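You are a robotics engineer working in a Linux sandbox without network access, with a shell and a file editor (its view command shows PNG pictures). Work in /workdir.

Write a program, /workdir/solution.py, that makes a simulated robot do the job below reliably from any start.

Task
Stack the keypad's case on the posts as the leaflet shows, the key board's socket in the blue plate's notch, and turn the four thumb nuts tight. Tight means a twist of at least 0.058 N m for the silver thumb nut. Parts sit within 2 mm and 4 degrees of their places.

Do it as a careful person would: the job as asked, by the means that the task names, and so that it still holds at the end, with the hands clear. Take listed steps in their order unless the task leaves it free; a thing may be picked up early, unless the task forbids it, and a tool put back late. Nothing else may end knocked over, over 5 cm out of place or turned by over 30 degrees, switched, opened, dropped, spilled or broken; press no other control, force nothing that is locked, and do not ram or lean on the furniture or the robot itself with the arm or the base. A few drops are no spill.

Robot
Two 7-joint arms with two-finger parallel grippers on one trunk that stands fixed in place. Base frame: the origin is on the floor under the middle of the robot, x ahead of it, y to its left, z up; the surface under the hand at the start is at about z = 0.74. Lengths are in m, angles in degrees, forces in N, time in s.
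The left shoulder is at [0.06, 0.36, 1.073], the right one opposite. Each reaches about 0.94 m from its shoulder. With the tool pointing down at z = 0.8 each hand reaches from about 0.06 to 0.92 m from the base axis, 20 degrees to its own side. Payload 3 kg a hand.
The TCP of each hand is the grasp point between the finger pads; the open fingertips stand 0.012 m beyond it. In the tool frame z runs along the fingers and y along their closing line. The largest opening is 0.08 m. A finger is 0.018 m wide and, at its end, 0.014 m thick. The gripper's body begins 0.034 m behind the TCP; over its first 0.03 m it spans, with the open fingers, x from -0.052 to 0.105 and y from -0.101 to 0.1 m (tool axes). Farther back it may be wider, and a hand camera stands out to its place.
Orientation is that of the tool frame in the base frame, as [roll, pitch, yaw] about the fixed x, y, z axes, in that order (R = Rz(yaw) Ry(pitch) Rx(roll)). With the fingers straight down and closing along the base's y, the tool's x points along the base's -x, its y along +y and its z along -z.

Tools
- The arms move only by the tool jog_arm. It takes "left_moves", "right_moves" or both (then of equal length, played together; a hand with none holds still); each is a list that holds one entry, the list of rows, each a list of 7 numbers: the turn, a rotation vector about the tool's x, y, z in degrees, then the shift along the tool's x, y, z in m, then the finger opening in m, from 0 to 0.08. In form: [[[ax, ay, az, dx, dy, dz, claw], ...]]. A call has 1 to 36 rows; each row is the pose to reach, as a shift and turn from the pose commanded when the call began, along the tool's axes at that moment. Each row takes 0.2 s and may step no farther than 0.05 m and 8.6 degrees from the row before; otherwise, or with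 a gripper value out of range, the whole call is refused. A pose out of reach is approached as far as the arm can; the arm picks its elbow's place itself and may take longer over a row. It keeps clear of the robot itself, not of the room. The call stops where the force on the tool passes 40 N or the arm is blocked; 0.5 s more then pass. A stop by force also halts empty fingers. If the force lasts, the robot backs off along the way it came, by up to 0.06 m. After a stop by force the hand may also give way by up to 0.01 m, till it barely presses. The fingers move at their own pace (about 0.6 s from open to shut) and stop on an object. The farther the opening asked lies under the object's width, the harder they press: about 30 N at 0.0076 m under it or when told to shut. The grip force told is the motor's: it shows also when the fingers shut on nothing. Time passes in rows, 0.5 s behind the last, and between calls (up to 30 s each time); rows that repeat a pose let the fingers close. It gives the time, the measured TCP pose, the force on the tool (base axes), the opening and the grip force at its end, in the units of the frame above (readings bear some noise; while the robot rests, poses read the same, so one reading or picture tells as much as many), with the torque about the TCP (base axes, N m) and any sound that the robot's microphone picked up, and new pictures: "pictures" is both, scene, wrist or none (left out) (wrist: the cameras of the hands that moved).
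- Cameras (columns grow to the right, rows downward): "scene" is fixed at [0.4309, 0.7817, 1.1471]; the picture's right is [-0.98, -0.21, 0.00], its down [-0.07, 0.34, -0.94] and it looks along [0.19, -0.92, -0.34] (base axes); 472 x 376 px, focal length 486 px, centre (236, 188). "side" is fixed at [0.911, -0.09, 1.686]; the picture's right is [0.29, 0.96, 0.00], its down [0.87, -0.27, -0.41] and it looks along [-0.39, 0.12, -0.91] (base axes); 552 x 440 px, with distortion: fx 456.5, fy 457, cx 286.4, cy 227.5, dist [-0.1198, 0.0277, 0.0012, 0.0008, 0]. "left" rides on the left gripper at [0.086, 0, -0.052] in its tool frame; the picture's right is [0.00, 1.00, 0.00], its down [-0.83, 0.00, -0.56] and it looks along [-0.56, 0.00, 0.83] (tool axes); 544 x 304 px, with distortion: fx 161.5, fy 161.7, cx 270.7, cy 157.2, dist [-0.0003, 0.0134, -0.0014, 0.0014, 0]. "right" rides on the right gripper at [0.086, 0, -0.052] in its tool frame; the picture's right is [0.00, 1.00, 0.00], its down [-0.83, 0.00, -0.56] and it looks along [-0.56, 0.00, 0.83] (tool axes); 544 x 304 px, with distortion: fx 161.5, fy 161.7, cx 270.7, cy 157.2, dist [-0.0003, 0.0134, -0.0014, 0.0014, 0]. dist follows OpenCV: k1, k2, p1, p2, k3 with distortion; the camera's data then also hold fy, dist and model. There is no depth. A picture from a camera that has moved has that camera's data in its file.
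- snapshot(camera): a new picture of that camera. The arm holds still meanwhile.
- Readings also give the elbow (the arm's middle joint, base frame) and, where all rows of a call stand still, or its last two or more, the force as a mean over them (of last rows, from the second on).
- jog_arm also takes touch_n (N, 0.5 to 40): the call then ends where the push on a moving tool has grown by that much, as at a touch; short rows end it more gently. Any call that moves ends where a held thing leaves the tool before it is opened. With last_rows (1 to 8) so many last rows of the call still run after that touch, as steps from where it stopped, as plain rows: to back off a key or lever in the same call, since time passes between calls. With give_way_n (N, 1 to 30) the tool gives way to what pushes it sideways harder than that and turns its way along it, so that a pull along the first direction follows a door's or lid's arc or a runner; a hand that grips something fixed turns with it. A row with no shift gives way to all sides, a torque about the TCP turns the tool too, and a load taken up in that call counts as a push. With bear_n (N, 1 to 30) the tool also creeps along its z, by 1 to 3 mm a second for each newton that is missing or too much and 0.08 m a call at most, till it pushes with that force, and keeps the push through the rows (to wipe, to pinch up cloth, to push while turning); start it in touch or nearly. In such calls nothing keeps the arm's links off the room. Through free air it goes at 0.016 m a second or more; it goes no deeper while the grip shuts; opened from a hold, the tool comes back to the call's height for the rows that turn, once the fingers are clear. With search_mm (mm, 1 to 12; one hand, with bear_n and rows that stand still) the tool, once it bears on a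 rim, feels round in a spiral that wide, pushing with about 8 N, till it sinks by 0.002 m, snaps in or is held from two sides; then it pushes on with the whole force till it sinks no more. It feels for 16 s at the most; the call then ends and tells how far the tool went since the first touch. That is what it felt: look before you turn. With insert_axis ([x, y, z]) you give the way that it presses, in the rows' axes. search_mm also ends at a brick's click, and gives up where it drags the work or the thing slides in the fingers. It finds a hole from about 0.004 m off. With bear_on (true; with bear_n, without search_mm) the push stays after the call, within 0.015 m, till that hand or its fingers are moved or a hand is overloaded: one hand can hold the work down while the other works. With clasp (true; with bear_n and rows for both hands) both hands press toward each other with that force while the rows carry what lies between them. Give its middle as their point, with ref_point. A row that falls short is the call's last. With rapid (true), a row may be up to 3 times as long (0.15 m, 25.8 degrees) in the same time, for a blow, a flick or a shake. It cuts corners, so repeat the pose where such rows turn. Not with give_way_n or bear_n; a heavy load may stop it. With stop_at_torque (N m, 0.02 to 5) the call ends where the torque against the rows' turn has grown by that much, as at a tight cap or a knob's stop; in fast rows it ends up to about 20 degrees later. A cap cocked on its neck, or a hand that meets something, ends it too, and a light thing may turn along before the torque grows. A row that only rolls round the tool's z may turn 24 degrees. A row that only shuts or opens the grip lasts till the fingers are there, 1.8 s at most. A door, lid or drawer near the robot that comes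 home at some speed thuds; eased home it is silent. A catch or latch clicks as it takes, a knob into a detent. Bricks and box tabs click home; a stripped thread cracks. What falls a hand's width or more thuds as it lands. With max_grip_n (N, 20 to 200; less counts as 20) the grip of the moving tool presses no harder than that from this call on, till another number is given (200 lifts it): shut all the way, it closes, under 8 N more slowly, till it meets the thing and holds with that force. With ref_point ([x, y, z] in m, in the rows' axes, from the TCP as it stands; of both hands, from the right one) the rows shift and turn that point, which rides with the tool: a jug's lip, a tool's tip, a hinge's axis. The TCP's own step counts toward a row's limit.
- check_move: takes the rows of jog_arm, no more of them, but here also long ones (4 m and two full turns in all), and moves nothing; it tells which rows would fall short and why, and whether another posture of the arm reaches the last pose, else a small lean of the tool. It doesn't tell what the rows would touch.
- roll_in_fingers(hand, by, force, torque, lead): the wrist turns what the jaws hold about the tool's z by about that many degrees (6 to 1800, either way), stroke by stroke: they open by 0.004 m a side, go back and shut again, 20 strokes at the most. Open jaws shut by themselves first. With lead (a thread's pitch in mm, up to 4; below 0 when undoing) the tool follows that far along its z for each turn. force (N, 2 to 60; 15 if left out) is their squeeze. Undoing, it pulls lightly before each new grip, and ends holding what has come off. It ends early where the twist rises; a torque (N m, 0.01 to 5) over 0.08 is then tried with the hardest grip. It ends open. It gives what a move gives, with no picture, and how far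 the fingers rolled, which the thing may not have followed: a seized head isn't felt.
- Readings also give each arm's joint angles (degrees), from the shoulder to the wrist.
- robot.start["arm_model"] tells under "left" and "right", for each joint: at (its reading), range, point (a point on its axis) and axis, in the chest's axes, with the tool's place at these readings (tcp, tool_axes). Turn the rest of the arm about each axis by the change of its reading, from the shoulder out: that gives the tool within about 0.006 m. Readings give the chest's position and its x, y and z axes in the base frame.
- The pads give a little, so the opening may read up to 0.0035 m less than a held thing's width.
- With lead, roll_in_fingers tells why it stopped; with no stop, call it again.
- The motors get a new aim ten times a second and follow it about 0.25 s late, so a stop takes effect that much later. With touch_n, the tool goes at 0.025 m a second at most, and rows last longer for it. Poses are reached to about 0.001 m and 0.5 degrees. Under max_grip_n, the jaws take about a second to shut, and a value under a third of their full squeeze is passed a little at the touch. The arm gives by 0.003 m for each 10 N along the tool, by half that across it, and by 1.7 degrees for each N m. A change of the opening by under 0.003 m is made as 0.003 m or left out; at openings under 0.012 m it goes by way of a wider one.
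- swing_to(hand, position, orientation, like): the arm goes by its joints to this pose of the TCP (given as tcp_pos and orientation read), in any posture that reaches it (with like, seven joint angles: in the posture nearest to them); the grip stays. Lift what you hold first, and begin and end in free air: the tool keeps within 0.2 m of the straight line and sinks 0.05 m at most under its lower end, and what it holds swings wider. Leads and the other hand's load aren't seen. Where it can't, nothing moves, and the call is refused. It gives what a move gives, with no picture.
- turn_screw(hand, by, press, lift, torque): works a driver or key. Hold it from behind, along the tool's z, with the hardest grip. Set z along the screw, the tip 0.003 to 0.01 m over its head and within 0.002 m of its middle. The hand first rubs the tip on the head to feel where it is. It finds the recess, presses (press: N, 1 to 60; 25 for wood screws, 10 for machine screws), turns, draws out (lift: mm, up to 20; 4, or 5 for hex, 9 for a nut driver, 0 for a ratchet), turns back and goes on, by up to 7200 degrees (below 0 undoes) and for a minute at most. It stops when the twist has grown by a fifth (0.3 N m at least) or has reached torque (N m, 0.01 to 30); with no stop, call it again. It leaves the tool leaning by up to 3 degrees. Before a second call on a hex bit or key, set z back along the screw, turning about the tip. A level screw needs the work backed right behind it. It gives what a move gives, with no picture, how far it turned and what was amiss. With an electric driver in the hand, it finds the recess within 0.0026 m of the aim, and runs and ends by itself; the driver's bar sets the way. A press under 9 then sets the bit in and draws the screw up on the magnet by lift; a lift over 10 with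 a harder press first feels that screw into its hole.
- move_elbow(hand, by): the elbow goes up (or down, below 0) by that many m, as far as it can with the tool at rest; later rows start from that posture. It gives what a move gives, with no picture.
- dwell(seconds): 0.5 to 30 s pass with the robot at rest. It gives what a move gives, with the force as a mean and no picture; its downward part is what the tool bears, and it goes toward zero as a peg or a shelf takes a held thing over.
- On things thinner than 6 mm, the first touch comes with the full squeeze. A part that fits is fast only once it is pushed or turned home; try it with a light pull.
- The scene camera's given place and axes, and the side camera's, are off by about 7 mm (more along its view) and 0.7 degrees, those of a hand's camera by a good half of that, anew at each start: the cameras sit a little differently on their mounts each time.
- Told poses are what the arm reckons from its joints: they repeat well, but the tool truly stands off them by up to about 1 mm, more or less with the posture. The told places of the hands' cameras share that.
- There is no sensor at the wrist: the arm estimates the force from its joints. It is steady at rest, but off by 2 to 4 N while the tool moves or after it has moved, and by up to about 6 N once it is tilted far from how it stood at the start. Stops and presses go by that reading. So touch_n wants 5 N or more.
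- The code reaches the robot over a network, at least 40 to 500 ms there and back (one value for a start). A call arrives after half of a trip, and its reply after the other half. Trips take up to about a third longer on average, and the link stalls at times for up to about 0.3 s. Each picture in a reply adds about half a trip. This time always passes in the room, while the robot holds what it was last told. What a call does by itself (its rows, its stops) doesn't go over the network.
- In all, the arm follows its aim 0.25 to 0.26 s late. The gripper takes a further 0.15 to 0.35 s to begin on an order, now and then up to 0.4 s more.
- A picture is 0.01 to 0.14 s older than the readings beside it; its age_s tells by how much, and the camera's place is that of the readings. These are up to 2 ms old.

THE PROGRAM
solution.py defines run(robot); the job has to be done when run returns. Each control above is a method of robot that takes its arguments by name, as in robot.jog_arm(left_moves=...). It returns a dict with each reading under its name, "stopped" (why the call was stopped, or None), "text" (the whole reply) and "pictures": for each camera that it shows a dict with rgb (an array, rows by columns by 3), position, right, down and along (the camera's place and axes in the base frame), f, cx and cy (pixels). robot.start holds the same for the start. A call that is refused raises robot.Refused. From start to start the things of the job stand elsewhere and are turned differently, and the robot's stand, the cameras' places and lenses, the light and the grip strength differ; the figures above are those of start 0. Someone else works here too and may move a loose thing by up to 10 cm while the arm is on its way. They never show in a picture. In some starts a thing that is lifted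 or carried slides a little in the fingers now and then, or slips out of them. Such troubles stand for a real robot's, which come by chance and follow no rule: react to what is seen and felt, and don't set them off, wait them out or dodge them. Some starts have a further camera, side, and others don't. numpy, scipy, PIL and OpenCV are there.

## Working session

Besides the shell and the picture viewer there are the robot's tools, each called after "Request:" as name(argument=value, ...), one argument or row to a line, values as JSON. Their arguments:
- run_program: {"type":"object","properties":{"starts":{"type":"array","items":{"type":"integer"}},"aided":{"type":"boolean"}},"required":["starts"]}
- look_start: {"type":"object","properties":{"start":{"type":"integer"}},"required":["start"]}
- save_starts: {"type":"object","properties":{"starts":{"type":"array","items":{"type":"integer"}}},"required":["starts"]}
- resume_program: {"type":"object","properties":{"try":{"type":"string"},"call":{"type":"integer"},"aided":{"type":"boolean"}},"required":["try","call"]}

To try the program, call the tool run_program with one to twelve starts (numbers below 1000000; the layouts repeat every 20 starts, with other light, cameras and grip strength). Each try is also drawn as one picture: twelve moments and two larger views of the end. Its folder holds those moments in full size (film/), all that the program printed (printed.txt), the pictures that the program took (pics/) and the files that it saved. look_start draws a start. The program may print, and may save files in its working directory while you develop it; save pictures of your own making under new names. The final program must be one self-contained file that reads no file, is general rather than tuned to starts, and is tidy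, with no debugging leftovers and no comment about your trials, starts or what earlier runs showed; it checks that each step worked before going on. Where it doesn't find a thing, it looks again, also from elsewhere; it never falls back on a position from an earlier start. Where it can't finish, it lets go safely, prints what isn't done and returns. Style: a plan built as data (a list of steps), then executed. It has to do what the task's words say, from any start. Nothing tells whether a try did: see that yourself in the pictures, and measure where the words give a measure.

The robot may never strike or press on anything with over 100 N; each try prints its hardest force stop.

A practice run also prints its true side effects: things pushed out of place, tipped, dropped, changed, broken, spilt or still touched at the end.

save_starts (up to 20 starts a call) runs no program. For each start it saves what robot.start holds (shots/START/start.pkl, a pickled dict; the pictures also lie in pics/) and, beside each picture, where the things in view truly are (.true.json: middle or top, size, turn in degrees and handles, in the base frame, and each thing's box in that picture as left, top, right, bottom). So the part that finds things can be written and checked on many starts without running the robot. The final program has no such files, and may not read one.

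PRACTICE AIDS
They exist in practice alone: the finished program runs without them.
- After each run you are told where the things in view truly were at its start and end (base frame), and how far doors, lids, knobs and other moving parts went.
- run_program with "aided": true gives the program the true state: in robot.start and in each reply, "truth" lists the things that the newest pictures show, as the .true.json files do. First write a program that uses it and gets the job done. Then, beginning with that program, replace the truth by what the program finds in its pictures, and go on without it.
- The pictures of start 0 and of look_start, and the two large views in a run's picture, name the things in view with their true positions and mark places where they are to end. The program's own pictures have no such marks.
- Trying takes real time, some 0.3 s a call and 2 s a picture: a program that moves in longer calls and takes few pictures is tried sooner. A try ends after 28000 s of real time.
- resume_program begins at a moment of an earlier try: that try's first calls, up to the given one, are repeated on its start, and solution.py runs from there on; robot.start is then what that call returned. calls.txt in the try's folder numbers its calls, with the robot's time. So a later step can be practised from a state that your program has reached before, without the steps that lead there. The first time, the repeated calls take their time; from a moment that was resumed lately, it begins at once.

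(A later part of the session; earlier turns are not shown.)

Request:
run_program(
  starts=[148,140,141,146,147,152,153,156],
  aided=true,
)

```text
start 148: the program ran to its end; ended at 578 s after 285 calls; force stops 0; side effects: none; picture: runs/042_start148/film.png
truly, at the start (base frame, m): purple case plate middle [0.668, 0.231, 0.758], turned -90.0 degrees; blue case plate middle [0.752, -0.231, 0.758], turned -90.0 degrees; white key board middle [0.706, 0.118, 0.765], turned 6.0 degrees; teal case plate middle [0.584, -0.231, 0.758], turned -90.0 degrees; green case plate middle [0.752, 0.231, 0.758], turned -90.0 degrees; yellow case plate middle [0.752, -0.089, 0.758], turned -90.0 degrees; orange case plate middle [0.584, 0.231, 0.758], turned -90.0 degrees; red case plate middle [0.668, -0.231, 0.758], turned -90.0 degrees; grey foam pad middle [0.584, 0.104, 0.758], turned -90.0 degrees; silver thumb nut middle [0.584, 0.007, 0.756], turned 139.0 degrees; silver thumb nut middle [0.584, -0.028, 0.756], turned -90.0 degrees; silver thumb nut middle [0.63, -0.121, 0.756], turned -13.0 degrees; silver thumb nut middle [0.672, -0.116, 0.756], turned 11.0 degrees; brass bottom plate middle [0.668, 0.0, 0.767], turned -90.0 degrees; black kit board middle [0.668, 0.0, 0.749], turned -90.0 degrees
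truly, at the end (base frame, m): purple case plate middle [0.668, 0.0, 0.758], turned -90.0 degrees; blue case plate middle [0.668, 0.0, 0.761], turned -90.0 degrees; white key board middle [0.668, 0.001, 0.773], turned -89.0 degrees; teal case plate middle [0.668, 0.0, 0.766], turned -90.0 degrees; green case plate middle [0.708, -0.002, 0.77], turned -93.0 degrees; yellow case plate middle [0.752, -0.089, 0.758], turned -90.0 degrees; orange case plate middle [0.584, 0.231, 0.758], turned -90.0 degrees; red case plate middle [0.668, -0.231, 0.758], turned -90.0 degrees; grey foam pad middle [0.669, 0.0, 0.758], turned -90.0 degrees; silver thumb nut middle [0.584, 0.007, 0.756], turned 139.0 degrees; silver thumb nut middle [0.584, -0.028, 0.756], turned -90.0 degrees; silver thumb nut middle [0.63, -0.121, 0.756], turned -13.0 degrees; silver thumb nut middle [0.672, -0.116, 0.756], turned 11.0 degrees; brass bottom plate middle [0.668, 0.0, 0.767], turned -90.0 degrees; black kit board middle [0.668, 0.0, 0.749], turned -90.0 degrees; leaflet middle [0.937, 0.054, 0.873], turned -86.0 degrees
Trouble, trying to stack the teal plate: drop
Trouble, trying to stack the green plate: drop
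Trouble, trying to stack the green plate: there is no clear grip on the green plate
Trouble, trying to stack the green plate: there is no clear grip on the green plate
Trouble, trying to stack the green plate: there is no clear grip on the green plate
Trouble, trying to stack the green plate: there is no clear grip on the green plate
Trouble, trying to stack the green plate: there is no clear grip on the green plate
Trouble, trying to stack the green plate: there is no clear grip on the green plate
Not done: stack the green plate; stack the yellow plate; stack the orange plate; stack the red plate; measure where the case stands

start 140: the program ran to its end; ended at 915 s after 427 calls; force stops 0; side effects: none; picture: runs/042_start140/film.png
truly, at the start (base frame, m): purple case plate middle [0.668, 0.231, 0.758], turned -90.0 degrees; blue case plate middle [0.752, -0.231, 0.758], turned -90.0 degrees; white key board middle [0.752, 0.089, 0.768], turned -90.0 degrees; teal case plate middle [0.584, -0.231, 0.758], turned -90.0 degrees; green case plate middle [0.752, 0.231, 0.758], turned -90.0 degrees; yellow case plate middle [0.752, -0.089, 0.758], turned -90.0 degrees; orange case plate middle [0.584, 0.231, 0.758], turned -90.0 degrees; red case plate middle [0.668, -0.231, 0.758], turned -90.0 degrees; grey foam pad middle [0.584, 0.104, 0.758], turned -90.0 degrees; silver thumb nut middle [0.668, 0.082, 0.756], turned 20.0 degrees; silver thumb nut middle [0.62, -0.027, 0.756], turned -92.0 degrees; silver thumb nut middle [0.617, -0.097, 0.756], turned -152.0 degrees; silver thumb nut middle [0.728, 0.006, 0.756], turned 136.0 degrees; brass bottom plate middle [0.668, 0.0, 0.767], turned -90.0 degrees; black kit board middle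 [0.668, 0.0, 0.749], turned -90.0 degrees; leaflet middle [0.927, 0.015, 0.873], turned -96.0 degrees
truly, at the end (base frame, m): purple case plate middle [0.667, 0.0, 0.758], turned -90.0 degrees; blue case plate middle [0.668, 0.0, 0.761], turned -90.0 degrees; white key board middle [0.668, 0.001, 0.773], turned -90.0 degrees; teal case plate middle [0.668, 0.001, 0.766], turned -90.0 degrees; green case plate middle [0.668, 0.0, 0.769], turned -90.0 degrees; yellow case plate middle [0.668, 0.0, 0.772], turned -90.0 degrees; orange case plate middle [0.668, 0.0, 0.775], turned 90.0 degrees; red case plate middle [0.668, 0.0, 0.778], turned -90.0 degrees; grey foam pad middle [0.667, 0.0, 0.758], turned -91.0 degrees; silver thumb nut middle [0.668, 0.082, 0.756], turned 20.0 degrees; silver thumb nut middle [0.62, -0.027, 0.756], turned -91.0 degrees; silver thumb nut middle [0.617, -0.097, 0.756], turned -152.0 degrees; silver thumb nut middle [0.728, 0.007, 0.756], turned 138.0 degrees; brass bottom plate middle [0.668, 0.0, 0.767], turned -90.0 degrees; black kit board middle [0.668, 0.0, 0.749], turned -90.0 degrees; leaflet middle [0.927, 0.015, 0.873], turned -96.0 degrees
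Trouble, trying to stack the purple plate: drop
Trouble, trying to stack the teal plate: drop
Trouble, trying to stack the yellow plate: drop
Trouble, trying to stack the orange plate: drop
Done: the case is stacked and its four nuts are tight.

start 141: the program ran to its end; ended at 908 s after 410 calls; force stops 0; side effects: none; picture: runs/042_start141/film.png
truly, at the start (base frame, m): purple case plate middle [0.568, 0.231, 0.758], turned -90.0 degrees; blue case plate middle [0.652, -0.231, 0.758], turned -90.0 degrees; white key board middle [0.661, 0.1, 0.768], turned 78.0 degrees; teal case plate middle [0.484, -0.231, 0.758], turned -90.0 degrees; green case plate middle [0.652, 0.231, 0.758], turned -90.0 degrees; yellow case plate middle [0.652, -0.089, 0.758], turned -90.0 degrees; orange case plate middle [0.484, 0.231, 0.758], turned -90.0 degrees; red case plate middle [0.568, -0.231, 0.758], turned -90.0 degrees; grey foam pad middle [0.484, 0.104, 0.758], turned -90.0 degrees; silver thumb nut middle [0.465, -0.013, 0.756], turned -46.0 degrees; silver thumb nut middle [0.517, -0.025, 0.756], turned 38.0 degrees; silver thumb nut middle [0.469, -0.099, 0.756], turned -4.0 degrees; silver thumb nut middle [0.421, -0.144, 0.748], turned 18.0 degrees; brass bottom plate middle [0.568, 0.0, 0.767], turned -90.0 degrees; black kit board middle [0.568, 0.0, 0.749], turned -90.0 degrees; leaflet middle [0.814, 0.053, 0.873], turned -89.0 degrees
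truly, at the end (base frame, m): purple case plate middle [0.568, 0.001, 0.758], turned -90.0 degrees; blue case plate middle [0.568, 0.001, 0.761], turned -90.0 degrees; white key board middle [0.568, 0.001, 0.773], turned -90.0 degrees; teal case plate middle [0.568, 0.0, 0.766], turned -90.0 degrees; green case plate middle [0.568, 0.0, 0.769], turned -90.0 degrees; yellow case plate middle [0.568, 0.0, 0.772], turned -90.0 degrees; orange case plate middle [0.569, 0.0, 0.775], turned -90.0 degrees; red case plate middle [0.568, 0.0, 0.778], turned 90.0 degrees; grey foam pad middle [0.568, 0.0, 0.758], turned -90.0 degrees; silver thumb nut middle [0.465, -0.013, 0.756], turned -46.0 degrees; silver thumb nut middle [0.512, -0.026, 0.758], turned 87.0 degrees; silver thumb nut middle [0.469, -0.099, 0.756], turned -4.0 degrees; silver thumb nut middle [0.421, -0.144, 0.748], turned 18.0 degrees; brass bottom plate middle [0.568, 0.0, 0.767], turned -90.0 degrees; black kit board middle [0.568, 0.0, 0.749], turned -90.0 degrees; leaflet middle [0.814, 0.053, 0.873], turned -89.0 degrees
Trouble, trying to stack the blue plate: drop
Trouble, trying to stack the yellow plate: drop
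Trouble, trying to stack the red plate: drop
Done: the case is stacked and its four nuts are tight.

start 146: the program ran to its end; ended at 1062 s after 458 calls; force stops 0; side effects: none; picture: runs/042_start146/film.png
truly, at the start (base frame, m): purple case plate middle [0.568, 0.231, 0.758], turned -90.0 degrees; blue case plate middle [0.652, -0.231, 0.758], turned -90.0 degrees; white key board middle [0.652, 0.089, 0.768], turned -90.0 degrees; teal case plate middle [0.484, -0.231, 0.758], turned -90.0 degrees; green case plate middle [0.652, 0.231, 0.758], turned -90.0 degrees; yellow case plate middle [0.652, -0.089, 0.758], turned -90.0 degrees; orange case plate middle [0.484, 0.231, 0.758], turned -90.0 degrees; red case plate middle [0.568, -0.231, 0.758], turned -90.0 degrees; grey foam pad middle [0.484, 0.104, 0.758], turned -90.0 degrees; silver thumb nut middle [0.512, -0.046, 0.756], turned 77.0 degrees; silver thumb nut middle [0.545, 0.089, 0.756], turned 13.0 degrees; silver thumb nut middle [0.546, -0.133, 0.756], turned -85.0 degrees; silver thumb nut middle [0.553, -0.098, 0.756], turned 18.0 degrees; brass bottom plate middle [0.568, 0.0, 0.767], turned -90.0 degrees; black kit board middle [0.568, 0.0, 0.749], turned -90.0 degrees; leaflet middle [0.823, -0.057, 0.873], turned -96.0 degrees
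truly, at the end (base frame, m): purple case plate middle [0.568, 0.001, 0.758], turned -90.0 degrees; blue case plate middle [0.568, 0.001, 0.761], turned -90.0 degrees; white key board middle [0.568, 0.001, 0.773], turned -90.0 degrees; teal case plate middle [0.568, 0.001, 0.766], turned -90.0 degrees; green case plate middle [0.568, 0.001, 0.769], turned -90.0 degrees; yellow case plate middle [0.568, 0.001, 0.772], turned -90.0 degrees; orange case plate middle [0.568, 0.001, 0.775], turned -90.0 degrees; red case plate middle [0.568, 0.001, 0.778], turned -90.0 degrees; grey foam pad middle [0.568, 0.0, 0.758], turned -90.0 degrees; silver thumb nut middle [0.512, -0.046, 0.756], turned 77.0 degrees; silver thumb nut middle [0.545, 0.089, 0.756], turned 13.0 degrees; silver thumb nut middle [0.546, -0.133, 0.756], turned -85.0 degrees; silver thumb nut middle [0.553, -0.098, 0.756], turned 18.0 degrees; brass bottom plate middle [0.568, 0.0, 0.767], turned -90.0 degrees; black kit board middle [0.568, 0.0, 0.749], turned -90.0 degrees; leaflet middle [0.829, -0.057, 0.873], turned -94.0 degrees
Trouble, trying to stack the purple plate: drop
Trouble, trying to stack the blue plate: drop
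Trouble, trying to stack the blue plate: the left hand did not arrive: stopped in row 20 (left hand): the held thing left the tool; the commanded pose
Trouble, trying to stack the green plate: the left hand did not arrive: stopped in row 7 (left hand): the held thing left the tool; the commanded pose
Trouble, trying to stack the green plate: the left hand did not arrive: stopped in row 1 (left hand): the held thing left the tool; the commanded pose
Trouble, trying to stack the green plate: the left hand did not arrive: stopped in row 3 (left hand): the held thing left the tool; the commanded pose
Done: the case is stacked and its four nuts are tight.

start 147: the program ran to its end; ended at 821 s after 425 calls; force stops 0; side effects: none; picture: runs/042_start147/film.png
truly, at the start (base frame, m): purple case plate middle [0.618, 0.231, 0.758], turned -90.0 degrees; blue case plate middle [0.702, -0.231, 0.758], turned -90.0 degrees; white key board middle [0.702, 0.089, 0.768], turned -90.0 degrees; teal case plate middle [0.534, -0.231, 0.758], turned -90.0 degrees; green case plate middle [0.702, 0.231, 0.758], turned -90.0 degrees; yellow case plate middle [0.702, -0.089, 0.758], turned -90.0 degrees; orange case plate middle [0.534, 0.231, 0.758], turned -90.0 degrees; red case plate middle [0.618, -0.231, 0.758], turned -90.0 degrees; grey foam pad middle [0.534, 0.104, 0.758], turned -90.0 degrees; silver thumb nut middle [0.588, 0.096, 0.756], turned -9.0 degrees; silver thumb nut middle [0.534, -0.028, 0.756], turned -90.0 degrees; silver thumb nut middle [0.642, 0.099, 0.756], turned 87.0 degrees; silver thumb nut middle [0.619, -0.101, 0.756], turned -70.0 degrees; brass bottom plate middle [0.618, 0.0, 0.767], turned -90.0 degrees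; black kit board middle [0.618, 0.0, 0.749], turned -90.0 degrees; leaflet middle [0.868, 0.003, 0.873], turned -94.0 degrees
truly, at the end (base frame, m): purple case plate middle [0.619, -0.001, 0.773], turned -90.0 degrees; blue case plate middle [0.702, -0.231, 0.758], turned -90.0 degrees; white key board middle [0.666, 0.01, 0.767], turned -113.0 degrees; teal case plate middle [0.534, -0.231, 0.758], turned -90.0 degrees; green case plate middle [0.702, 0.231, 0.758], turned -90.0 degrees; yellow case plate middle [0.663, -0.09, 0.759], turned -96.0 degrees; orange case plate middle [0.534, 0.231, 0.758], turned -90.0 degrees; red case plate middle [0.618, -0.231, 0.758], turned -90.0 degrees; grey foam pad middle [0.534, 0.104, 0.758], turned -90.0 degrees; silver thumb nut middle [0.588, 0.096, 0.756], turned -9.0 degrees; silver thumb nut middle [0.534, -0.028, 0.756], turned -90.0 degrees; silver thumb nut middle [0.642, 0.099, 0.756], turned 87.0 degrees; silver thumb nut middle [0.619, -0.101, 0.756], turned -70.0 degrees; brass bottom plate middle [0.619, 0.001, 0.767], turned -90.0 degrees; black kit board middle [0.618, 0.0, 0.749], turned -90.0 degrees; leaflet middle [0.868, 0.003, 0.873], turned -94.0 degrees
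Trouble, trying to stack the purple plate: drop
Trouble, trying to stack the purple plate: the right hand did not arrive: it is 7 mm and 1 degrees off
Trouble, trying to stack the purple plate: the right hand did not arrive: it is 7 mm and 1 degrees off
Trouble, trying to stack the purple plate: the right hand did not arrive: it is 7 mm and 1 degrees off
Trouble, trying to stack the purple plate: the right hand did not arrive: it is 8 mm and 1 degrees off
Trouble, trying to stack the purple plate: the purple plate is not seen on the posts
Trouble, trying to stack the purple plate: the fingers met something on their way down round the purple plate
Not done: stack the purple plate; stack the foam pad; stack the blue plate; stack the key board; stack the teal plate; stack the green plate; stack the yellow p

start 152: the program ran to its end; ended at 1269 s after 560 calls; force stops 0; side effects: none; picture: runs/042_start152/film.png
truly, at the start (base frame, m): purple case plate middle [0.518, 0.181, 0.758], turned -90.0 degrees; blue case plate middle [0.602, -0.281, 0.758], turned -90.0 degrees; white key board middle [0.643, 0.038, 0.759], turned 90.0 degrees; teal case plate middle [0.434, -0.281, 0.758], turned -90.0 degrees; green case plate middle [0.602, 0.181, 0.758], turned -90.0 degrees; yellow case plate middle [0.602, -0.139, 0.758], turned -90.0 degrees; orange case plate middle [0.434, 0.181, 0.758], turned -90.0 degrees; red case plate middle [0.518, -0.281, 0.758], turned -90.0 degrees; grey foam pad middle [0.434, 0.054, 0.758], turned -90.0 degrees; silver thumb nut middle [0.424, -0.07, 0.756], turned 20.0 degrees; silver thumb nut middle [0.514, 0.081, 0.756], turned -177.0 degrees; silver thumb nut middle [0.542, 0.037, 0.756],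 turned 87.0 degrees; silver thumb nut middle [0.531, -0.186, 0.756], turned -178.0 degrees; brass bottom plate middle [0.518, -0.05, 0.767], turned -90.0 degrees; black kit board middle [0.518, -0.05, 0.749], turned -90.0 degrees; leaflet middle [0.787, -0.076, 0.873], turned -88.0 degrees
truly, at the end (base frame, m): purple case plate middle [0.519, -0.051, 0.758], turned -90.0 degrees; blue case plate middle [0.519, -0.05, 0.761], turned -90.0 degrees; white key board middle [0.519, -0.05, 0.773], turned -90.0 degrees; teal case plate middle [0.519, -0.05, 0.766], turned 90.0 degrees; green case plate middle [0.518, -0.051, 0.769], turned 90.0 degrees; yellow case plate middle [0.519, -0.05, 0.772], turned -90.0 degrees; orange case plate middle [0.519, -0.05, 0.775], turned -90.0 degrees; red case plate middle [0.518, -0.05, 0.778], turned -90.0 degrees; grey foam pad middle [0.519, -0.05, 0.758], turned -90.0 degrees; silver thumb nut middle [0.424, -0.07, 0.756], turned 20.0 degrees; silver thumb nut middle [0.514, 0.081, 0.756], turned -177.0 degrees; silver thumb nut middle [0.542, 0.037, 0.756], turned 87.0 degrees; silver thumb nut middle [0.531, -0.186, 0.756], turned -178.0 degrees; brass bottom plate middle [0.518, -0.05, 0.767], turned -90.0 degrees; black kit board middle [0.518, -0.05, 0.749], turned -90.0 degrees; leaflet middle [0.787, -0.076, 0.873], turned -88.0 degrees
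Trouble, trying to stack the key board: the key board does not go onto the posts
Trouble, trying to stack the teal plate: drop
Trouble, trying to stack the green plate: drop
Trouble, trying to stack the yellow plate: drop
Trouble, trying to stack the orange plate: drop
Trouble, trying to stack the red plate: the right hand did not arrive: stopped in row 6 (right hand): the held thing left the tool; the commanded pose
Done: the case is stacked and its four nuts are tight.

start 153: the program ran to its end; ended at 923 s after 449 calls; force stops 0; side effects: none; picture: runs/042_start153/film.png
truly, at the start (base frame, m): purple case plate middle [0.618, 0.181, 0.758], turned -90.0 degrees; blue case plate middle [0.702, -0.281, 0.758], turned -90.0 degrees; white key board middle [0.702, 0.039, 0.768], turned -90.0 degrees; teal case plate middle [0.534, -0.281, 0.758], turned -90.0 degrees; green case plate middle [0.702, 0.181, 0.758], turned -90.0 degrees; yellow case plate middle [0.702, -0.139, 0.758], turned -90.0 degrees; orange case plate middle [0.534, 0.181, 0.758], turned -90.0 degrees; red case plate middle [0.618, -0.281, 0.758], turned -90.0 degrees; grey foam pad middle [0.534, 0.054, 0.758], turned -90.0 degrees; silver thumb nut middle [0.576, 0.049, 0.756], turned 82.0 degrees; silver thumb nut middle [0.52, -0.006, 0.756], turned 41.0 degrees; silver thumb nut middle [0.626, -0.161, 0.756], turned -115.0 degrees; silver thumb nut middle [0.566, -0.129, 0.756], turned 94.0 degrees; brass bottom plate middle [0.618, -0.05, 0.767], turned -90.0 degrees; black kit board middle [0.618, -0.05, 0.749], turned -90.0 degrees; leaflet middle [0.875, 0.0, 0.873], turned -96.0 degrees
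truly, at the end (base frame, m): purple case plate middle [0.619, -0.049, 0.758], turned -90.0 degrees; blue case plate middle [0.618, 0.181, 0.758], turned 90.0 degrees; white key board middle [0.707, 0.039, 0.768], turned -84.0 degrees; teal case plate middle [0.534, -0.281, 0.758], turned -90.0 degrees; green case plate middle [0.702, 0.181, 0.758], turned -90.0 degrees; yellow case plate middle [0.702, -0.139, 0.758], turned -90.0 degrees; orange case plate middle [0.534, 0.181, 0.758], turned -90.0 degrees; red case plate middle [0.618, -0.281, 0.758], turned -90.0 degrees; grey foam pad middle [0.618, -0.051, 0.758], turned -90.0 degrees; silver thumb nut middle [0.576, 0.049, 0.756], turned 82.0 degrees; silver thumb nut middle [0.52, -0.006, 0.756], turned 41.0 degrees; silver thumb nut middle [0.626, -0.161, 0.756], turned -115.0 degrees; silver thumb nut middle [0.566, -0.129, 0.756], turned 94.0 degrees; brass bottom plate middle [0.618, -0.05, 0.767], turned -90.0 degrees; black kit board middle [0.618, -0.05, 0.749], turned -90.0 degrees; leaflet middle [0.875, 0.0, 0.873], turned -96.0 degrees
Trouble, trying to stack the purple plate: drop
Trouble, trying to stack the purple plate: the left hand did not arrive: stopped in row 5 (left hand): the held thing left the tool; the commanded pos
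Trouble, trying to stack the blue plate: drop
Trouble, trying to stack the blue plate: the blue plate does not come to lie in its place
Trouble, trying to stack the blue plate: the blue plate does not come to lie in its place
Trouble, trying to stack the blue plate: the left hand did not arrive: stopped in row 2 (left hand): the held thing left the tool; the commanded pose 
Trouble, trying to stack the blue plate: the blue plate does not come to lie in its place
Trouble, trying to stack the blue plate: the blue plate does not come to lie in its place
Trouble, trying to stack the blue plate: the blue plate does not come to lie in its place
Not done: stack the blue plate; stack the key board; stack the teal plate; stack the green plate; stack the yellow plate; stack the orange plate; stack the red

start 156: the program ran to its end; ended at 1077 s after 493 calls; force stops 0; side effects: none; picture: runs/042_start156/film.png
truly, at the start (base frame, m): purple case plate middle [0.618, 0.231, 0.758], turned -90.0 degrees; blue case plate middle [0.702, -0.231, 0.758], turned -90.0 degrees; white key board middle [0.702, 0.089, 0.768], turned -90.0 degrees; teal case plate middle [0.534, -0.231, 0.758], turned -90.0 degrees; green case plate middle [0.702, 0.231, 0.758], turned -90.0 degrees; yellow case plate middle [0.702, -0.089, 0.758], turned -90.0 degrees; orange case plate middle [0.534, 0.231, 0.758], turned -90.0 degrees; red case plate middle [0.618, -0.231, 0.758], turned -90.0 degrees; grey foam pad middle [0.534, 0.104, 0.758], turned -90.0 degrees; silver thumb nut middle [0.513, 0.04, 0.756], turned 61.0 degrees; silver thumb nut middle [0.545, -0.005, 0.756], turned 5.0 degrees; silver thumb nut middle [0.556, -0.07, 0.756], turned -136.0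 degrees; silver thumb nut middle [0.644, -0.131, 0.756], turned -62.0 degrees; brass bottom plate middle [0.618, 0.0, 0.767], turned -90.0 degrees; black kit board middle [0.618, 0.0, 0.749], turned -90.0 degrees
truly, at the end (base frame, m): purple case plate middle [0.618, -0.001, 0.758], turned 90.0 degrees; blue case plate middle [0.618, -0.001, 0.761], turned -90.0 degrees; white key board middle [0.618, -0.001, 0.773], turned -90.0 degrees; teal case plate middle [0.617, 0.0, 0.766], turned -90.0 degrees; green case plate middle [0.618, -0.001, 0.769], turned 90.0 degrees; yellow case plate middle [0.618, 0.0, 0.772], turned -90.0 degrees; orange case plate middle [0.618, 0.0, 0.775], turned -90.0 degrees; red case plate middle [0.618, 0.0, 0.778], turned -90.0 degrees; grey foam pad middle [0.618, -0.001, 0.758], turned -91.0 degrees; silver thumb nut middle [0.513, 0.04, 0.756], turned 61.0 degrees; silver thumb nut middle [0.532, -0.004, 0.758], turned 25.0 degrees; silver thumb nut middle [0.556, -0.07, 0.756], turned -137.0 degrees; silver thumb nut middle [0.644, -0.131, 0.756], turned -62.0 degrees; brass bottom plate middle [0.618, 0.0, 0.767], turned -90.0 degrees; black kit board middle [0.618, 0.0, 0.749], turned -90.0 degrees; leaflet middle [0.879, 0.022, 0.873], turned -86.0 degrees
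Trouble, trying to stack the purple plate: drop
Trouble, trying to stack the foam pad: the left hand did not arrive: stopped in row 5 (left hand): the held thing left the tool; the commanded pose is
Trouble, trying to stack the blue plate: drop
Trouble, trying to stack the green plate: the left hand did not arrive: stopped in row 6 (left hand): the held thing left the tool; the commanded pose
Trouble, trying to stack the green plate: drop
Trouble, trying to stack the orange plate: drop
Trouble, trying to stack the red plate: drop
Done: the case is stacked and its four nuts are tight.
```

```bash
cd /workdir; g() { grep -v "\] fit \| roll \|rate_nut\|seat_case\|elbow\|mark_ev\|touch" runs/042_start$1/log.txt | cut -c1-250; }; echo == 148; g 148 | grep -A4 "DROP green"; echo == 147; g 147 | sed -n '/DROP/,$p' | head -50
```

```text
== 148
[464s cpu107 v65] DROP green plate [706.05   0.21 797.66] yaw -7.3 tilt 0.2
Trouble, trying to stack the green plate: drop
[482s cpu108 v67] recognise green plate [706.58  -2.26 769.32] yaw -4.7 tilt 41.5 true [708.  -2. 770.] -3.0 42
[495s cpu115 v69] recognise green plate [706.95  -2.25 768.56] yaw -3.7 tilt 41.8 true [708.  -2. 770.] -3.0 42
Trouble, trying to stack the green plate: there is no clear grip on the green plate
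== 147
[183s cpu32 v27] DROP purple plate [662.33  69.85 797.94] yaw 0.4 tilt 0.1
Trouble, trying to stack the purple plate: drop
[200s cpu33 v29] recognise purple plate [666.02  68.28 761.06] yaw 3.8 tilt 3.9 true [666.  69. 763.] 3.0 3
[241s cpu79 v31] recognise purple plate [666.25  69.49 761.37] yaw 3.2 tilt 3.1 true [666.  69. 763.] 3.0 3
[262s cpu92 v32] pick purple plate right width 53.3 at [666.14  69.45 761.41] yaw 3.2 tilt 3.2 pinch [  0.   -36.    11.09] yaw 93 lean [ 3. -1.] goal [618.05   0.1  760.1 ] yaw 0.1 tilt 0.0
[271s cpu92 v33] see_load held [-35.37   0.11  10.57] [ 125.09 -125.86    3.28] -> [618.09  -1.21 803.6 ] yaw 0.7 tilt 0.3 true [618.   0. 805.] 0.0 0
[274s cpu92 v33] feel short 24.8 z 796.2 F [0.4 1.  0.9]
[275s cpu92 v34] see_load held [-35.6    0.13  10.06] [ 125.27 -125.66    4.15] -> [617.37  -0.52 791.59] yaw -0.2 tilt 0.6 true [617.   1. 792.] 0.0 0
[278s cpu92 v34] feel short 24.3 z 796.0 F [2.  0.9 0.1]
[279s cpu92 v35] see_load held [-35.41   0.12   9.84] [ 125.29 -125.75    4.53] -> [618.12   0.1  791.8 ] yaw 0.3 tilt 0.4 true [618.   1. 792.] 0.0 0
[283s cpu93 v35] feel short 1.8 z 773.6 F [1.2 0.  3.6]
[292s cpu93 v37] recognise purple plate [617.95  -0.56 771.83] yaw -0.6 tilt 15.7 true [618.  -2. 773.] 0.0 16
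[316s cpu93 v39] recognise purple plate [618.63  -0.6  771.98] yaw -0.8 tilt 15.7 true [618.  -2. 773.] 0.0 16
[339s cpu94 v41] recognise purple plate [618.73  -0.65 771.86] yaw -0.7 tilt 16.1 true [619.  -2. 773.] 0.0 16
[356s cpu94 v41] settle purple plate False stack [618.05   0.1  750.1 ] yaw 0.1 tilt 0.0 true [619.  -1. 773.] 0.0 16
[365s cpu95 v43] recognise purple plate [619.09  -1.6  772.14] yaw -0.3 tilt 17.3 true [619.  -1. 773.] 0.0 16
Trouble, trying to stack the purple plate: the right hand did not arrive: it is 7 mm and 1 degrees off
[379s cpu96 v44] swing_back right [9.1, -0.2, 6.0, 116.3, 0.3, 63.7, 15.2]
[386s cpu99 v46] recognise purple plate [619.56  -1.33 776.5 ] yaw -0.2 tilt 17.6 true [620.  -1. 777.] -2.0 18
[394s cpu99 v48] recognise purple plate [620.27  -0.89 774.85] yaw -0.1 tilt 18.1 true [620.  -1. 777.] -2.0 18
[417s cpu100 v50] recognise purple plate [619.11  -0.47 772.13] yaw -0.9 tilt 16.4 true [619.  -2. 774.] 0.0 17
[440s cpu100 v52] recognise purple plate [619.14  -0.45 772.31] yaw -0.9 tilt 16.1 true [619.  -1. 774.] 0.0 17
[458s cpu100 v52] settle purple plate False stack [618.05   0.1  750.1 ] yaw 0.1 tilt 0.0 true [619.  -1. 774.] 0.0 17
[467s cpu102 v54] recognise purple plate [618.96  -1.24 773.09] yaw -0.2 tilt 17.5 true [619.  -1. 774.] 0.0 17
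Trouble, trying to stack the purple plate: the right hand did not arrive: it is 7 mm and 1 degrees off
[481s cpu103 v55] swing_back right [6.1, 0.0, 9.1, 116.0, 0.2, 64.0, 15.1]
[487s cpu105 v57] recognise purple plate [619.69  -1.03 774.77] yaw 0.2 tilt 17.4 true [619.  -1. 775.] -1.0 17
[495s cpu106 v59] recognise purple plate [619.84  -0.59 773.5 ] yaw -0.5 tilt 16.4 true [619.  -1. 775.] -1.0 17
[519s cpu107 v61] recognise purple plate [619.32  -0.24 772.19] yaw -0.6 tilt 16.2 true [619.  -1. 774.] 0.0 17
[542s cpu107 v63] recognise purple plate [619.42  -0.07 772.12] yaw -0.7 tilt 16.0 true [619.  -1. 774.] 0.0 16
[560s cpu107 v63] settle purple plate False stack [618.05   0.1  750.1 ] yaw 0.1 tilt 0.0 true [619.  -1. 774.] 0.0 16
[569s cpu109 v65] recognise purple plate [619.22  -0.87 772.62] yaw 0.2 tilt 16.8 true [619.  -1. 774.] 0.0 16
Trouble, trying to stack the purple plate: the right hand did not arrive: it is 7 mm and 1 degrees off
[580s cpu110 v66] swing_back right [5.1, -0.1, 10.1, 116.0, 0.2, 64.1, 15.1]
[587s cpu113 v68] recognise purple plate [619.59  -0.42 774.07] yaw -0.2 tilt 16.1 true [619.  -1. 775.] -1.0 16
[595s cpu114 v70] recognise purple plate [619.61  -0.35 772.64] yaw -0.4 tilt 15.9 true [619.  -1. 775.] -1.0 16
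[618s cpu114 v72] recognise purple plate [619.44  -0.24 771.88] yaw -0.5 tilt 16.1 true [619.  -1. 774.] 0.0 16
[642s cpu115 v74] recognise purple plate [619.46  -0.42 771.69] yaw -0.4 tilt 16.3 true [619.  -1. 774.] 0.0 16
[659s cpu115 v74] settle purple plate False stack [618.05   0.1  750.1 ] yaw 0.1 tilt 0.0 true [619.  -1. 773.] 0.0 15
[668s cpu116 v76] recognise purple plate [619.21  -0.66 771.69] yaw 0.3 tilt 15.9 true [619.  -1. 773.] 0.0 15
Trouble, trying to stack the purple plate: the right hand did not arrive: it is 8 mm and 1 degrees off
[682s cpu117 v77] swing_back right [3.5, -0.1, 11.7, 116.0, -0.2, 64.1, 15.4]
[689s cpu121 v79] recognise purple plate [618.35  -0.43 771.84] yaw 0.3 tilt 16.0 true [618.  -1. 773.] 0.0 15
[697s cpu121 v81] recognise purple plate [618.28   0.08 770.8 ] yaw -0.5 tilt 15.4 true [618.  -1. 773.] 0.0 15
[720s cpu125 v83] recognise purple plate None true [618.  -1. 773.] 0.0 15
Trouble, trying to stack the purple plate: the purple plate is not seen on the posts
[731s cpu128 v85] recognise purple plate [618.44  -0.52 772.75] yaw -0.0 tilt 15.6 true [618.  -1. 773.] 0.0 15
[739s cpu128 v87] recognise purple plate [618.65   0.   770.63] yaw -0.5 tilt 15.6 true [618.  -1. 773.] 0.0 15
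[763s cpu129 v89] recognise purple plate [619.01   0.07 770.68] yaw -0.5 tilt 15.4 true [619.  -1. 773.] 0.0 15
[786s cpu130 v91] recognise purple plate [619.56   0.22 770.56] yaw -0.6 tilt 15.4 true [619.  -1. 773.] 0.0 15
```

```bash
cd /workdir && g() { grep -v "\] fit \| roll \|rate_nut\|seat_case\|elbow\|touch" runs/042_start$1/log.txt | cut -c1-250; }; echo == 153; g 153 | sed -n '/DROP blue/,$p' | head -26
```

```text
== 153
[432s cpu262 v48] DROP blue plate [692.85  56.32 797.5 ] yaw 0.2 tilt 0.1
Trouble, trying to stack the blue plate: drop
[453s cpu264 v50] recognise blue plate [687.63  57.18 769.49] yaw 4.7 tilt 44.2 true [686.  57. 770.] 5.0 46
[490s cpu373 v52] recognise blue plate [687.53  57.21 769.16] yaw 4.7 tilt 44.1 true [686.  57. 770.] 5.0 46
[490s cpu373 v52] mark_evidence 3.9
[530s cpu424 v53] pick blue plate left width 17.0 at [687.58  57.29 769.14] yaw 4.8 tilt 44.4 pinch [ 0.   46.75 11.5 ] yaw -175 lean [  4. -44.] goal [617.43 181.39 758.5 ] yaw -179.9 tilt 0.0
[553s cpu426 v55] recognise blue plate [617.58 181.28 757.43] yaw -179.5 tilt 0.5 true [617. 181. 758.] 180.0 0
[553s cpu426 v55] mark_evidence 3.6
[561s cpu428 v56] pick blue plate left width 52.9 at [617.65 181.32 757.33] yaw -179.5 tilt 0.5 pinch [  0. -18.   9.] yaw -90 lean [-0. -1.] goal [617.43 181.39 758.5 ] yaw -179.9 tilt 0.0
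[578s cpu431 v58] recognise blue plate [617.46 181.38 757.15] yaw -179.7 tilt 0.5 true [618. 181. 758.] 180.0 0
[578s cpu431 v58] mark_evidence 3.5
[585s cpu432 v59] pick blue plate left width 52.9 at [617.59 181.42 757.06] yaw -179.8 tilt 0.5 pinch [  0. -18.   9.] yaw -90 lean [ 0. -0.] goal [617.43 181.39 758.5 ] yaw -179.9 tilt 0.0
Trouble, trying to stack the blue plate: the blue plate does not come to lie in its place
[603s cpu435 v61] recognise blue plate [617.88 180.77 757.31] yaw -179.9 tilt 0.5 true [618. 181. 758.] 180.0 0
[603s cpu435 v61] mark_evidence 3.7
[611s cpu436 v62] pick blue plate left width 52.9 at [617.9  180.81 757.24] yaw -179.9 tilt 0.5 pinch [  0. -18.   9.] yaw -90 lean [-0. -0.] goal [617.43 181.39 758.5 ] yaw -179.9 tilt 0.0
[628s cpu439 v64] recognise blue plate [617.24 180.91 757.15] yaw -179.9 tilt 0.5 true [617. 181. 758.] 180.0 0
[628s cpu439 v64] mark_evidence 3.5
[636s cpu440 v65] pick blue plate left width 52.9 at [617.21 180.97 757.32] yaw -179.8 tilt 0.4 pinch [ 0. 18.  9.] yaw -90 lean [ 0. -0.] goal [617.43 181.39 758.5 ] yaw -179.9 tilt 0.0
[652s cpu443 v67] recognise blue plate [617.66 181.1  757.51] yaw -179.7 tilt 0.4 true [618. 181. 758.] 180.0 0
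[652s cpu443 v67] mark_evidence 3.5
[661s cpu445 v68] pick blue plate left width 52.9 at [617.71 181.11 757.48] yaw -179.7 tilt 0.4 pinch [ 0. 18.  9.] yaw -90 lean [-0. -0.] goal [617.43 181.39 758.5 ] yaw -179.9 tilt 0.0
Trouble, trying to stack the blue plate: the blue plate does not come to lie in its place
[679s cpu447 v70] recognise blue plate [617.56 182.08 757.27] yaw -179.7 tilt 0.4 true [617. 182. 758.] 180.0 0
[679s cpu447 v70] mark_evidence 3.5
[687s cpu449 v71] pick blue plate left width 52.9 at [617.6  182.13 757.19] yaw -179.8 tilt 0.4 pinch [  0.  -18.   10.5] yaw -90 lean [ 0. -0.] goal [617.43 181.39 758.5 ] yaw -179.9 tilt 0.0
```

```bash
cd /workdir; ls; wc -l src/*.py; ls runs | tail -5
```

```text
pics
runs
shots
solution.py
src
start0
tmp
  102 src/a_base.py
  215 src/b_vision.py
  186 src/c_parts.py
  115 src/d_nuts.py
  129 src/e_hand.py
  111 src/f_bench.py
  129 src/g_grips.py
  512 src/h_job.py
  162 src/i_nuts.py
   28 src/z_plan.py
 1689 total
042_start147
042_start148
042_start152
042_start153
042_start156
```

```bash
cd /workdir; cat src/g_grips.py
```

```text
# ---------------------------------------------------------------- choosing grips

class Grip:
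    """A way to hold a thing: pinch is the tool's pose in the thing's frame, width what lies between the fingers, and
    wide, tight and loose are the openings for coming, holding and letting go. The fingers come from the side called way.
    Once it is chosen, it also names the hand and the goal: the pose in which the thing is to be let go."""

    def __init__(self, cost, pinch, width, squeeze=8 * MM, margin=11 * MM, way=UP):
        self.cost, self.pinch, self.width, self.way = cost, pinch, width, way
        self.wide, self.tight, self.loose = width + margin, width - squeeze, width + 6 * MM
        self.hand = self.goal = None

    def before(self, place, distance):
        """The tool's pose on its way to the thing."""
        return pose(distance * self.way) @ place @ self.pinch

    def reach_below(self, place):
        """How far the fingertips reach below the origin of the thing, when it stands in the given pose."""
        tips = np.array(list(product((-9 * MM, 9 * MM), (-self.loose / 2 - 14 * MM, self.loose / 2 + 14 * MM), [12 * MM])))
        return place[2, 3] - apply(place @ self.pinch, tips)[:, 2].min()

    def above(self, seat, part):
        """The pose in which a part is let go over its seat: the fingertips stay above the layers under and round it."""
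        return raised(seat, max(self.reach_below(seat), 0) + (3.9 if part is FOAM else 0.8) * MM)


def flat_grips(part, place):
    """Plates and the pad are held across their width, the key board by its keys. One that lies aslant may also be
    taken with both fingertips at the same height."""
    if part is KEY_BOARD:
        depths = [(-7, 0), (-9, 1), (-12, 3)]
        ways = [(yaw, 56, (0,), depths) for yaw in (0, 180)] + [(yaw, 18, (0, -6, 6), depths) for yaw in (90, -90)]
    elif part is FOAM:
        ways = [(yaw, 27, (0, -8, 8, -16, 16), [(1.8, 0), (-0.6, 3), (-1.3, 6)]) for yaw in (90, -90)]
    else:
        slides = [slide for slide in range(-36, 37, 9) if abs(slide) > 15 or part is not BLUE]
        ways = [(yaw, 54, slides, [(3, 0), (1.5, 0.7), (-0.5, 3), (-1.3, 6)]) for yaw in (90, -90)]
    for yaw, width, slides, depths in ways:
        slant = 90 - angle((place @ tool_pose((0, 0, 0), yaw))[:3, 1], UP)
        rolls = [0, -3, 3] + [slant, slant * 0.6] * int(4.5 < abs(slant) < 25)
        for slide, pitch, roll, (depth, cost) in product(slides, range(-40, 41, 8), rolls, depths):
            height = 12 * np.cos(np.radians(pitch)) - depth - width / 2 * np.sin(np.radians(abs(roll)))
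            pinch = tool_pose((0, slide * MM, height * MM), yaw, pitch) @ turn("x", roll)
            cost += abs(slide) / 12 + abs(pitch) / 7 + abs(roll) / 2
            for more, margin in ((0, 11), (5, 5)):
                yield Grip(cost + more, pinch, width * MM, (4 if part is FOAM else 8) * MM, margin * MM)


def bar_grips(part, place):
    """A plate that leans or lies too tightly for that is held by one of its ends, with a finger in its window."""
    ways = product((1, -1), (0, 180), range(-16, 17, 8), (0, -8, 8), [(4.5, 0), (2, 1.5), (0.5, 4)])
    for end, yaw, pitch, roll, (beyond, cost) in ways if part.bar else ():
        middle = (0, end * (part.size[1] - part.bar) / 2, part.thickness / 2)
        pinch = tool_pose(middle, yaw, pitch) @ turn("x", roll) @ shift(z=(beyond - 12) * MM)
        yield Grip(cost + abs(pitch) / 7 + abs(roll) / 3, pinch, part.bar, way=-(place @ pinch)[:3, 2])


def nut_grips(place, pitches, pitch_cost):
    """A nut is held across its head with the very tips, so that they stay clear of what it rests on. One that has
    fallen over where there is no room for that is pinched from whichever side is free."""
    axis = place[:3, 2]
    fallen = abs(axis[2]) < 0.9
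    flank = np.linspace(-Nut.TOP, Nut.TOP, 18)[:, None] * UP

    def pinch(yaw, pitch, aside, beyond):
        return inverse(place) @ tool_pose(place[:3, 3], yaw, pitch) @ shift(aside * MM, 0, (beyond - 12) * MM)

    for way in product(heading(axis) + np.array([0, 180]) if fallen else range(0, 360, 20), pitches, (0, -3, 3), (-0.5, 1.5)):
        held = apply(inverse(pinch(*way)), flank)
        share = np.mean((held[:, 2] < 12 * MM) & (abs(held[:, 0]) < 8 * MM))
        if share > 0.36:
            yield Grip(pitch_cost * abs(way[1]) + abs(way[2]) / 3 + 3 * abs(share - 0.5), pinch(*way), 2 * Nut.RADIUS)
    for turned, aside, beyond in product(range(30, 360, 30) if fallen else (), (0, -4, 4), (4, 2)):
        yield Grip(30 - beyond + abs(aside) / 3 - abs(np.sin(np.radians(turned))), pinch(heading(axis) + turned, 0, aside, beyond), 15 * MM)


def righting_goals(grip, hand, spots, now):
    """Poses for setting a nut down nearer to upright: from its head onto its side, from there onto its collar.
    As a last resort it is just moved to another spot. On its side it points toward the robot, where the hand has room."""
    def yaws(place):
        if abs(place[2, 2]) > 0.9:
            return np.array([-90, -120, -45]) * hand.side
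        return np.array([-150, 180, -120]) * hand.side - heading(place[:3, 2])

    options = []
    for pitch in range(-32, 49, 8):
        place = tool_pose((0, 0, 0), 0, pitch) @ inverse(grip.pinch)
        tilt = angle(place[:3, 2], UP)
        height = Nut.resting(tilt, 0)[2, 3]
        drop = max(0.3 * MM, grip.reach_below(place) + 1 * MM - height)
        as_it_was = abs(tilt - angle(now[:3, 2], UP)) < 20
        cost = tilt / 5 if tilt < 20 else 6 + abs(tilt - 90) / 8 if 75 < tilt < 112 else 20 if as_it_was else np.inf
        options.append((cost + drop / MM + abs(pitch) / 50, as_it_was, moved(place, (height + drop) * UP)))
    return [(cost + rank / 2 + order / 4, pose(spot) @ turn("z", yaw) @ place)
            for cost, as_it_was, place in sorted(options, key=lambda option: option[0])[:2] if cost < np.inf
            for rank, spot in enumerate(spots) if not as_it_was or np.linalg.norm(spot - now[:3, 3]) > 0.03
            for order, yaw in enumerate(yaws(place))]


def choose_grip(bench, hands, grips, place, goals, without, luck=0.0):
    """The grip that is easiest and clearest both where the thing lies and at one of its goals; None if there is none.
    goals(grip, hand) lists costs and poses. Luck adds chance to the costs and allows a tighter fit, so that another
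    attempt takes another grip."""
    obstacles, chance = bench.obstacles(without), np.random.default_rng()
    nuts = np.reshape([nut[:3, 3] for nut in bench.nuts if nut is not without], (-1, 3))

    def tightness(tools, openings):
        room = min(bench.clearance(tool, finger_boxes(opening) + HAND_BOXES, obstacles) for tool, opening in product(tools, openings))
        overlap = max(0.0, -bench.leaflet_gap(tools[0]))
        if room < (0.2 - luck / 2) * MM or overlap > 25 * MM:
            return np.inf
        berth = np.min(box_distance(apply(inverse(tools[0]), nuts), finger_boxes(openings[0])), initial=1.0) - Nut.RADIUS
        return (1.5 * max(0.0, 2.5 * MM - room) + max(0.0, 6 * MM - berth) + 0.45 * overlap) / MM

    options = [(grip.cost + hand.strain(place @ grip.pinch) + luck * chance.random(), grip, hand) for grip in grips for hand in hands]
    best, least = None, np.inf
    for cost, grip, hand in sorted(options, key=lambda option: option[0]):
        if cost >= least:
            break
        ends = sorted(((more + hand.strain(goal @ grip.pinch), goal) for more, goal in goals(grip, hand)), key=lambda end: end[0])
        if ends and cost + ends[0][0] < least:
            cost += tightness([grip.before(place, 0), grip.before(place, 8 * MM)], [grip.wide, grip.width + 2 * MM])
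        for more, goal in ends[:6]:
            if cost + more < least and (total := cost + more + tightness([goal @ grip.pinch], [grip.loose])) < least:
                best, least = grip, total
                grip.hand, grip.goal = hand, goal
    return best
```

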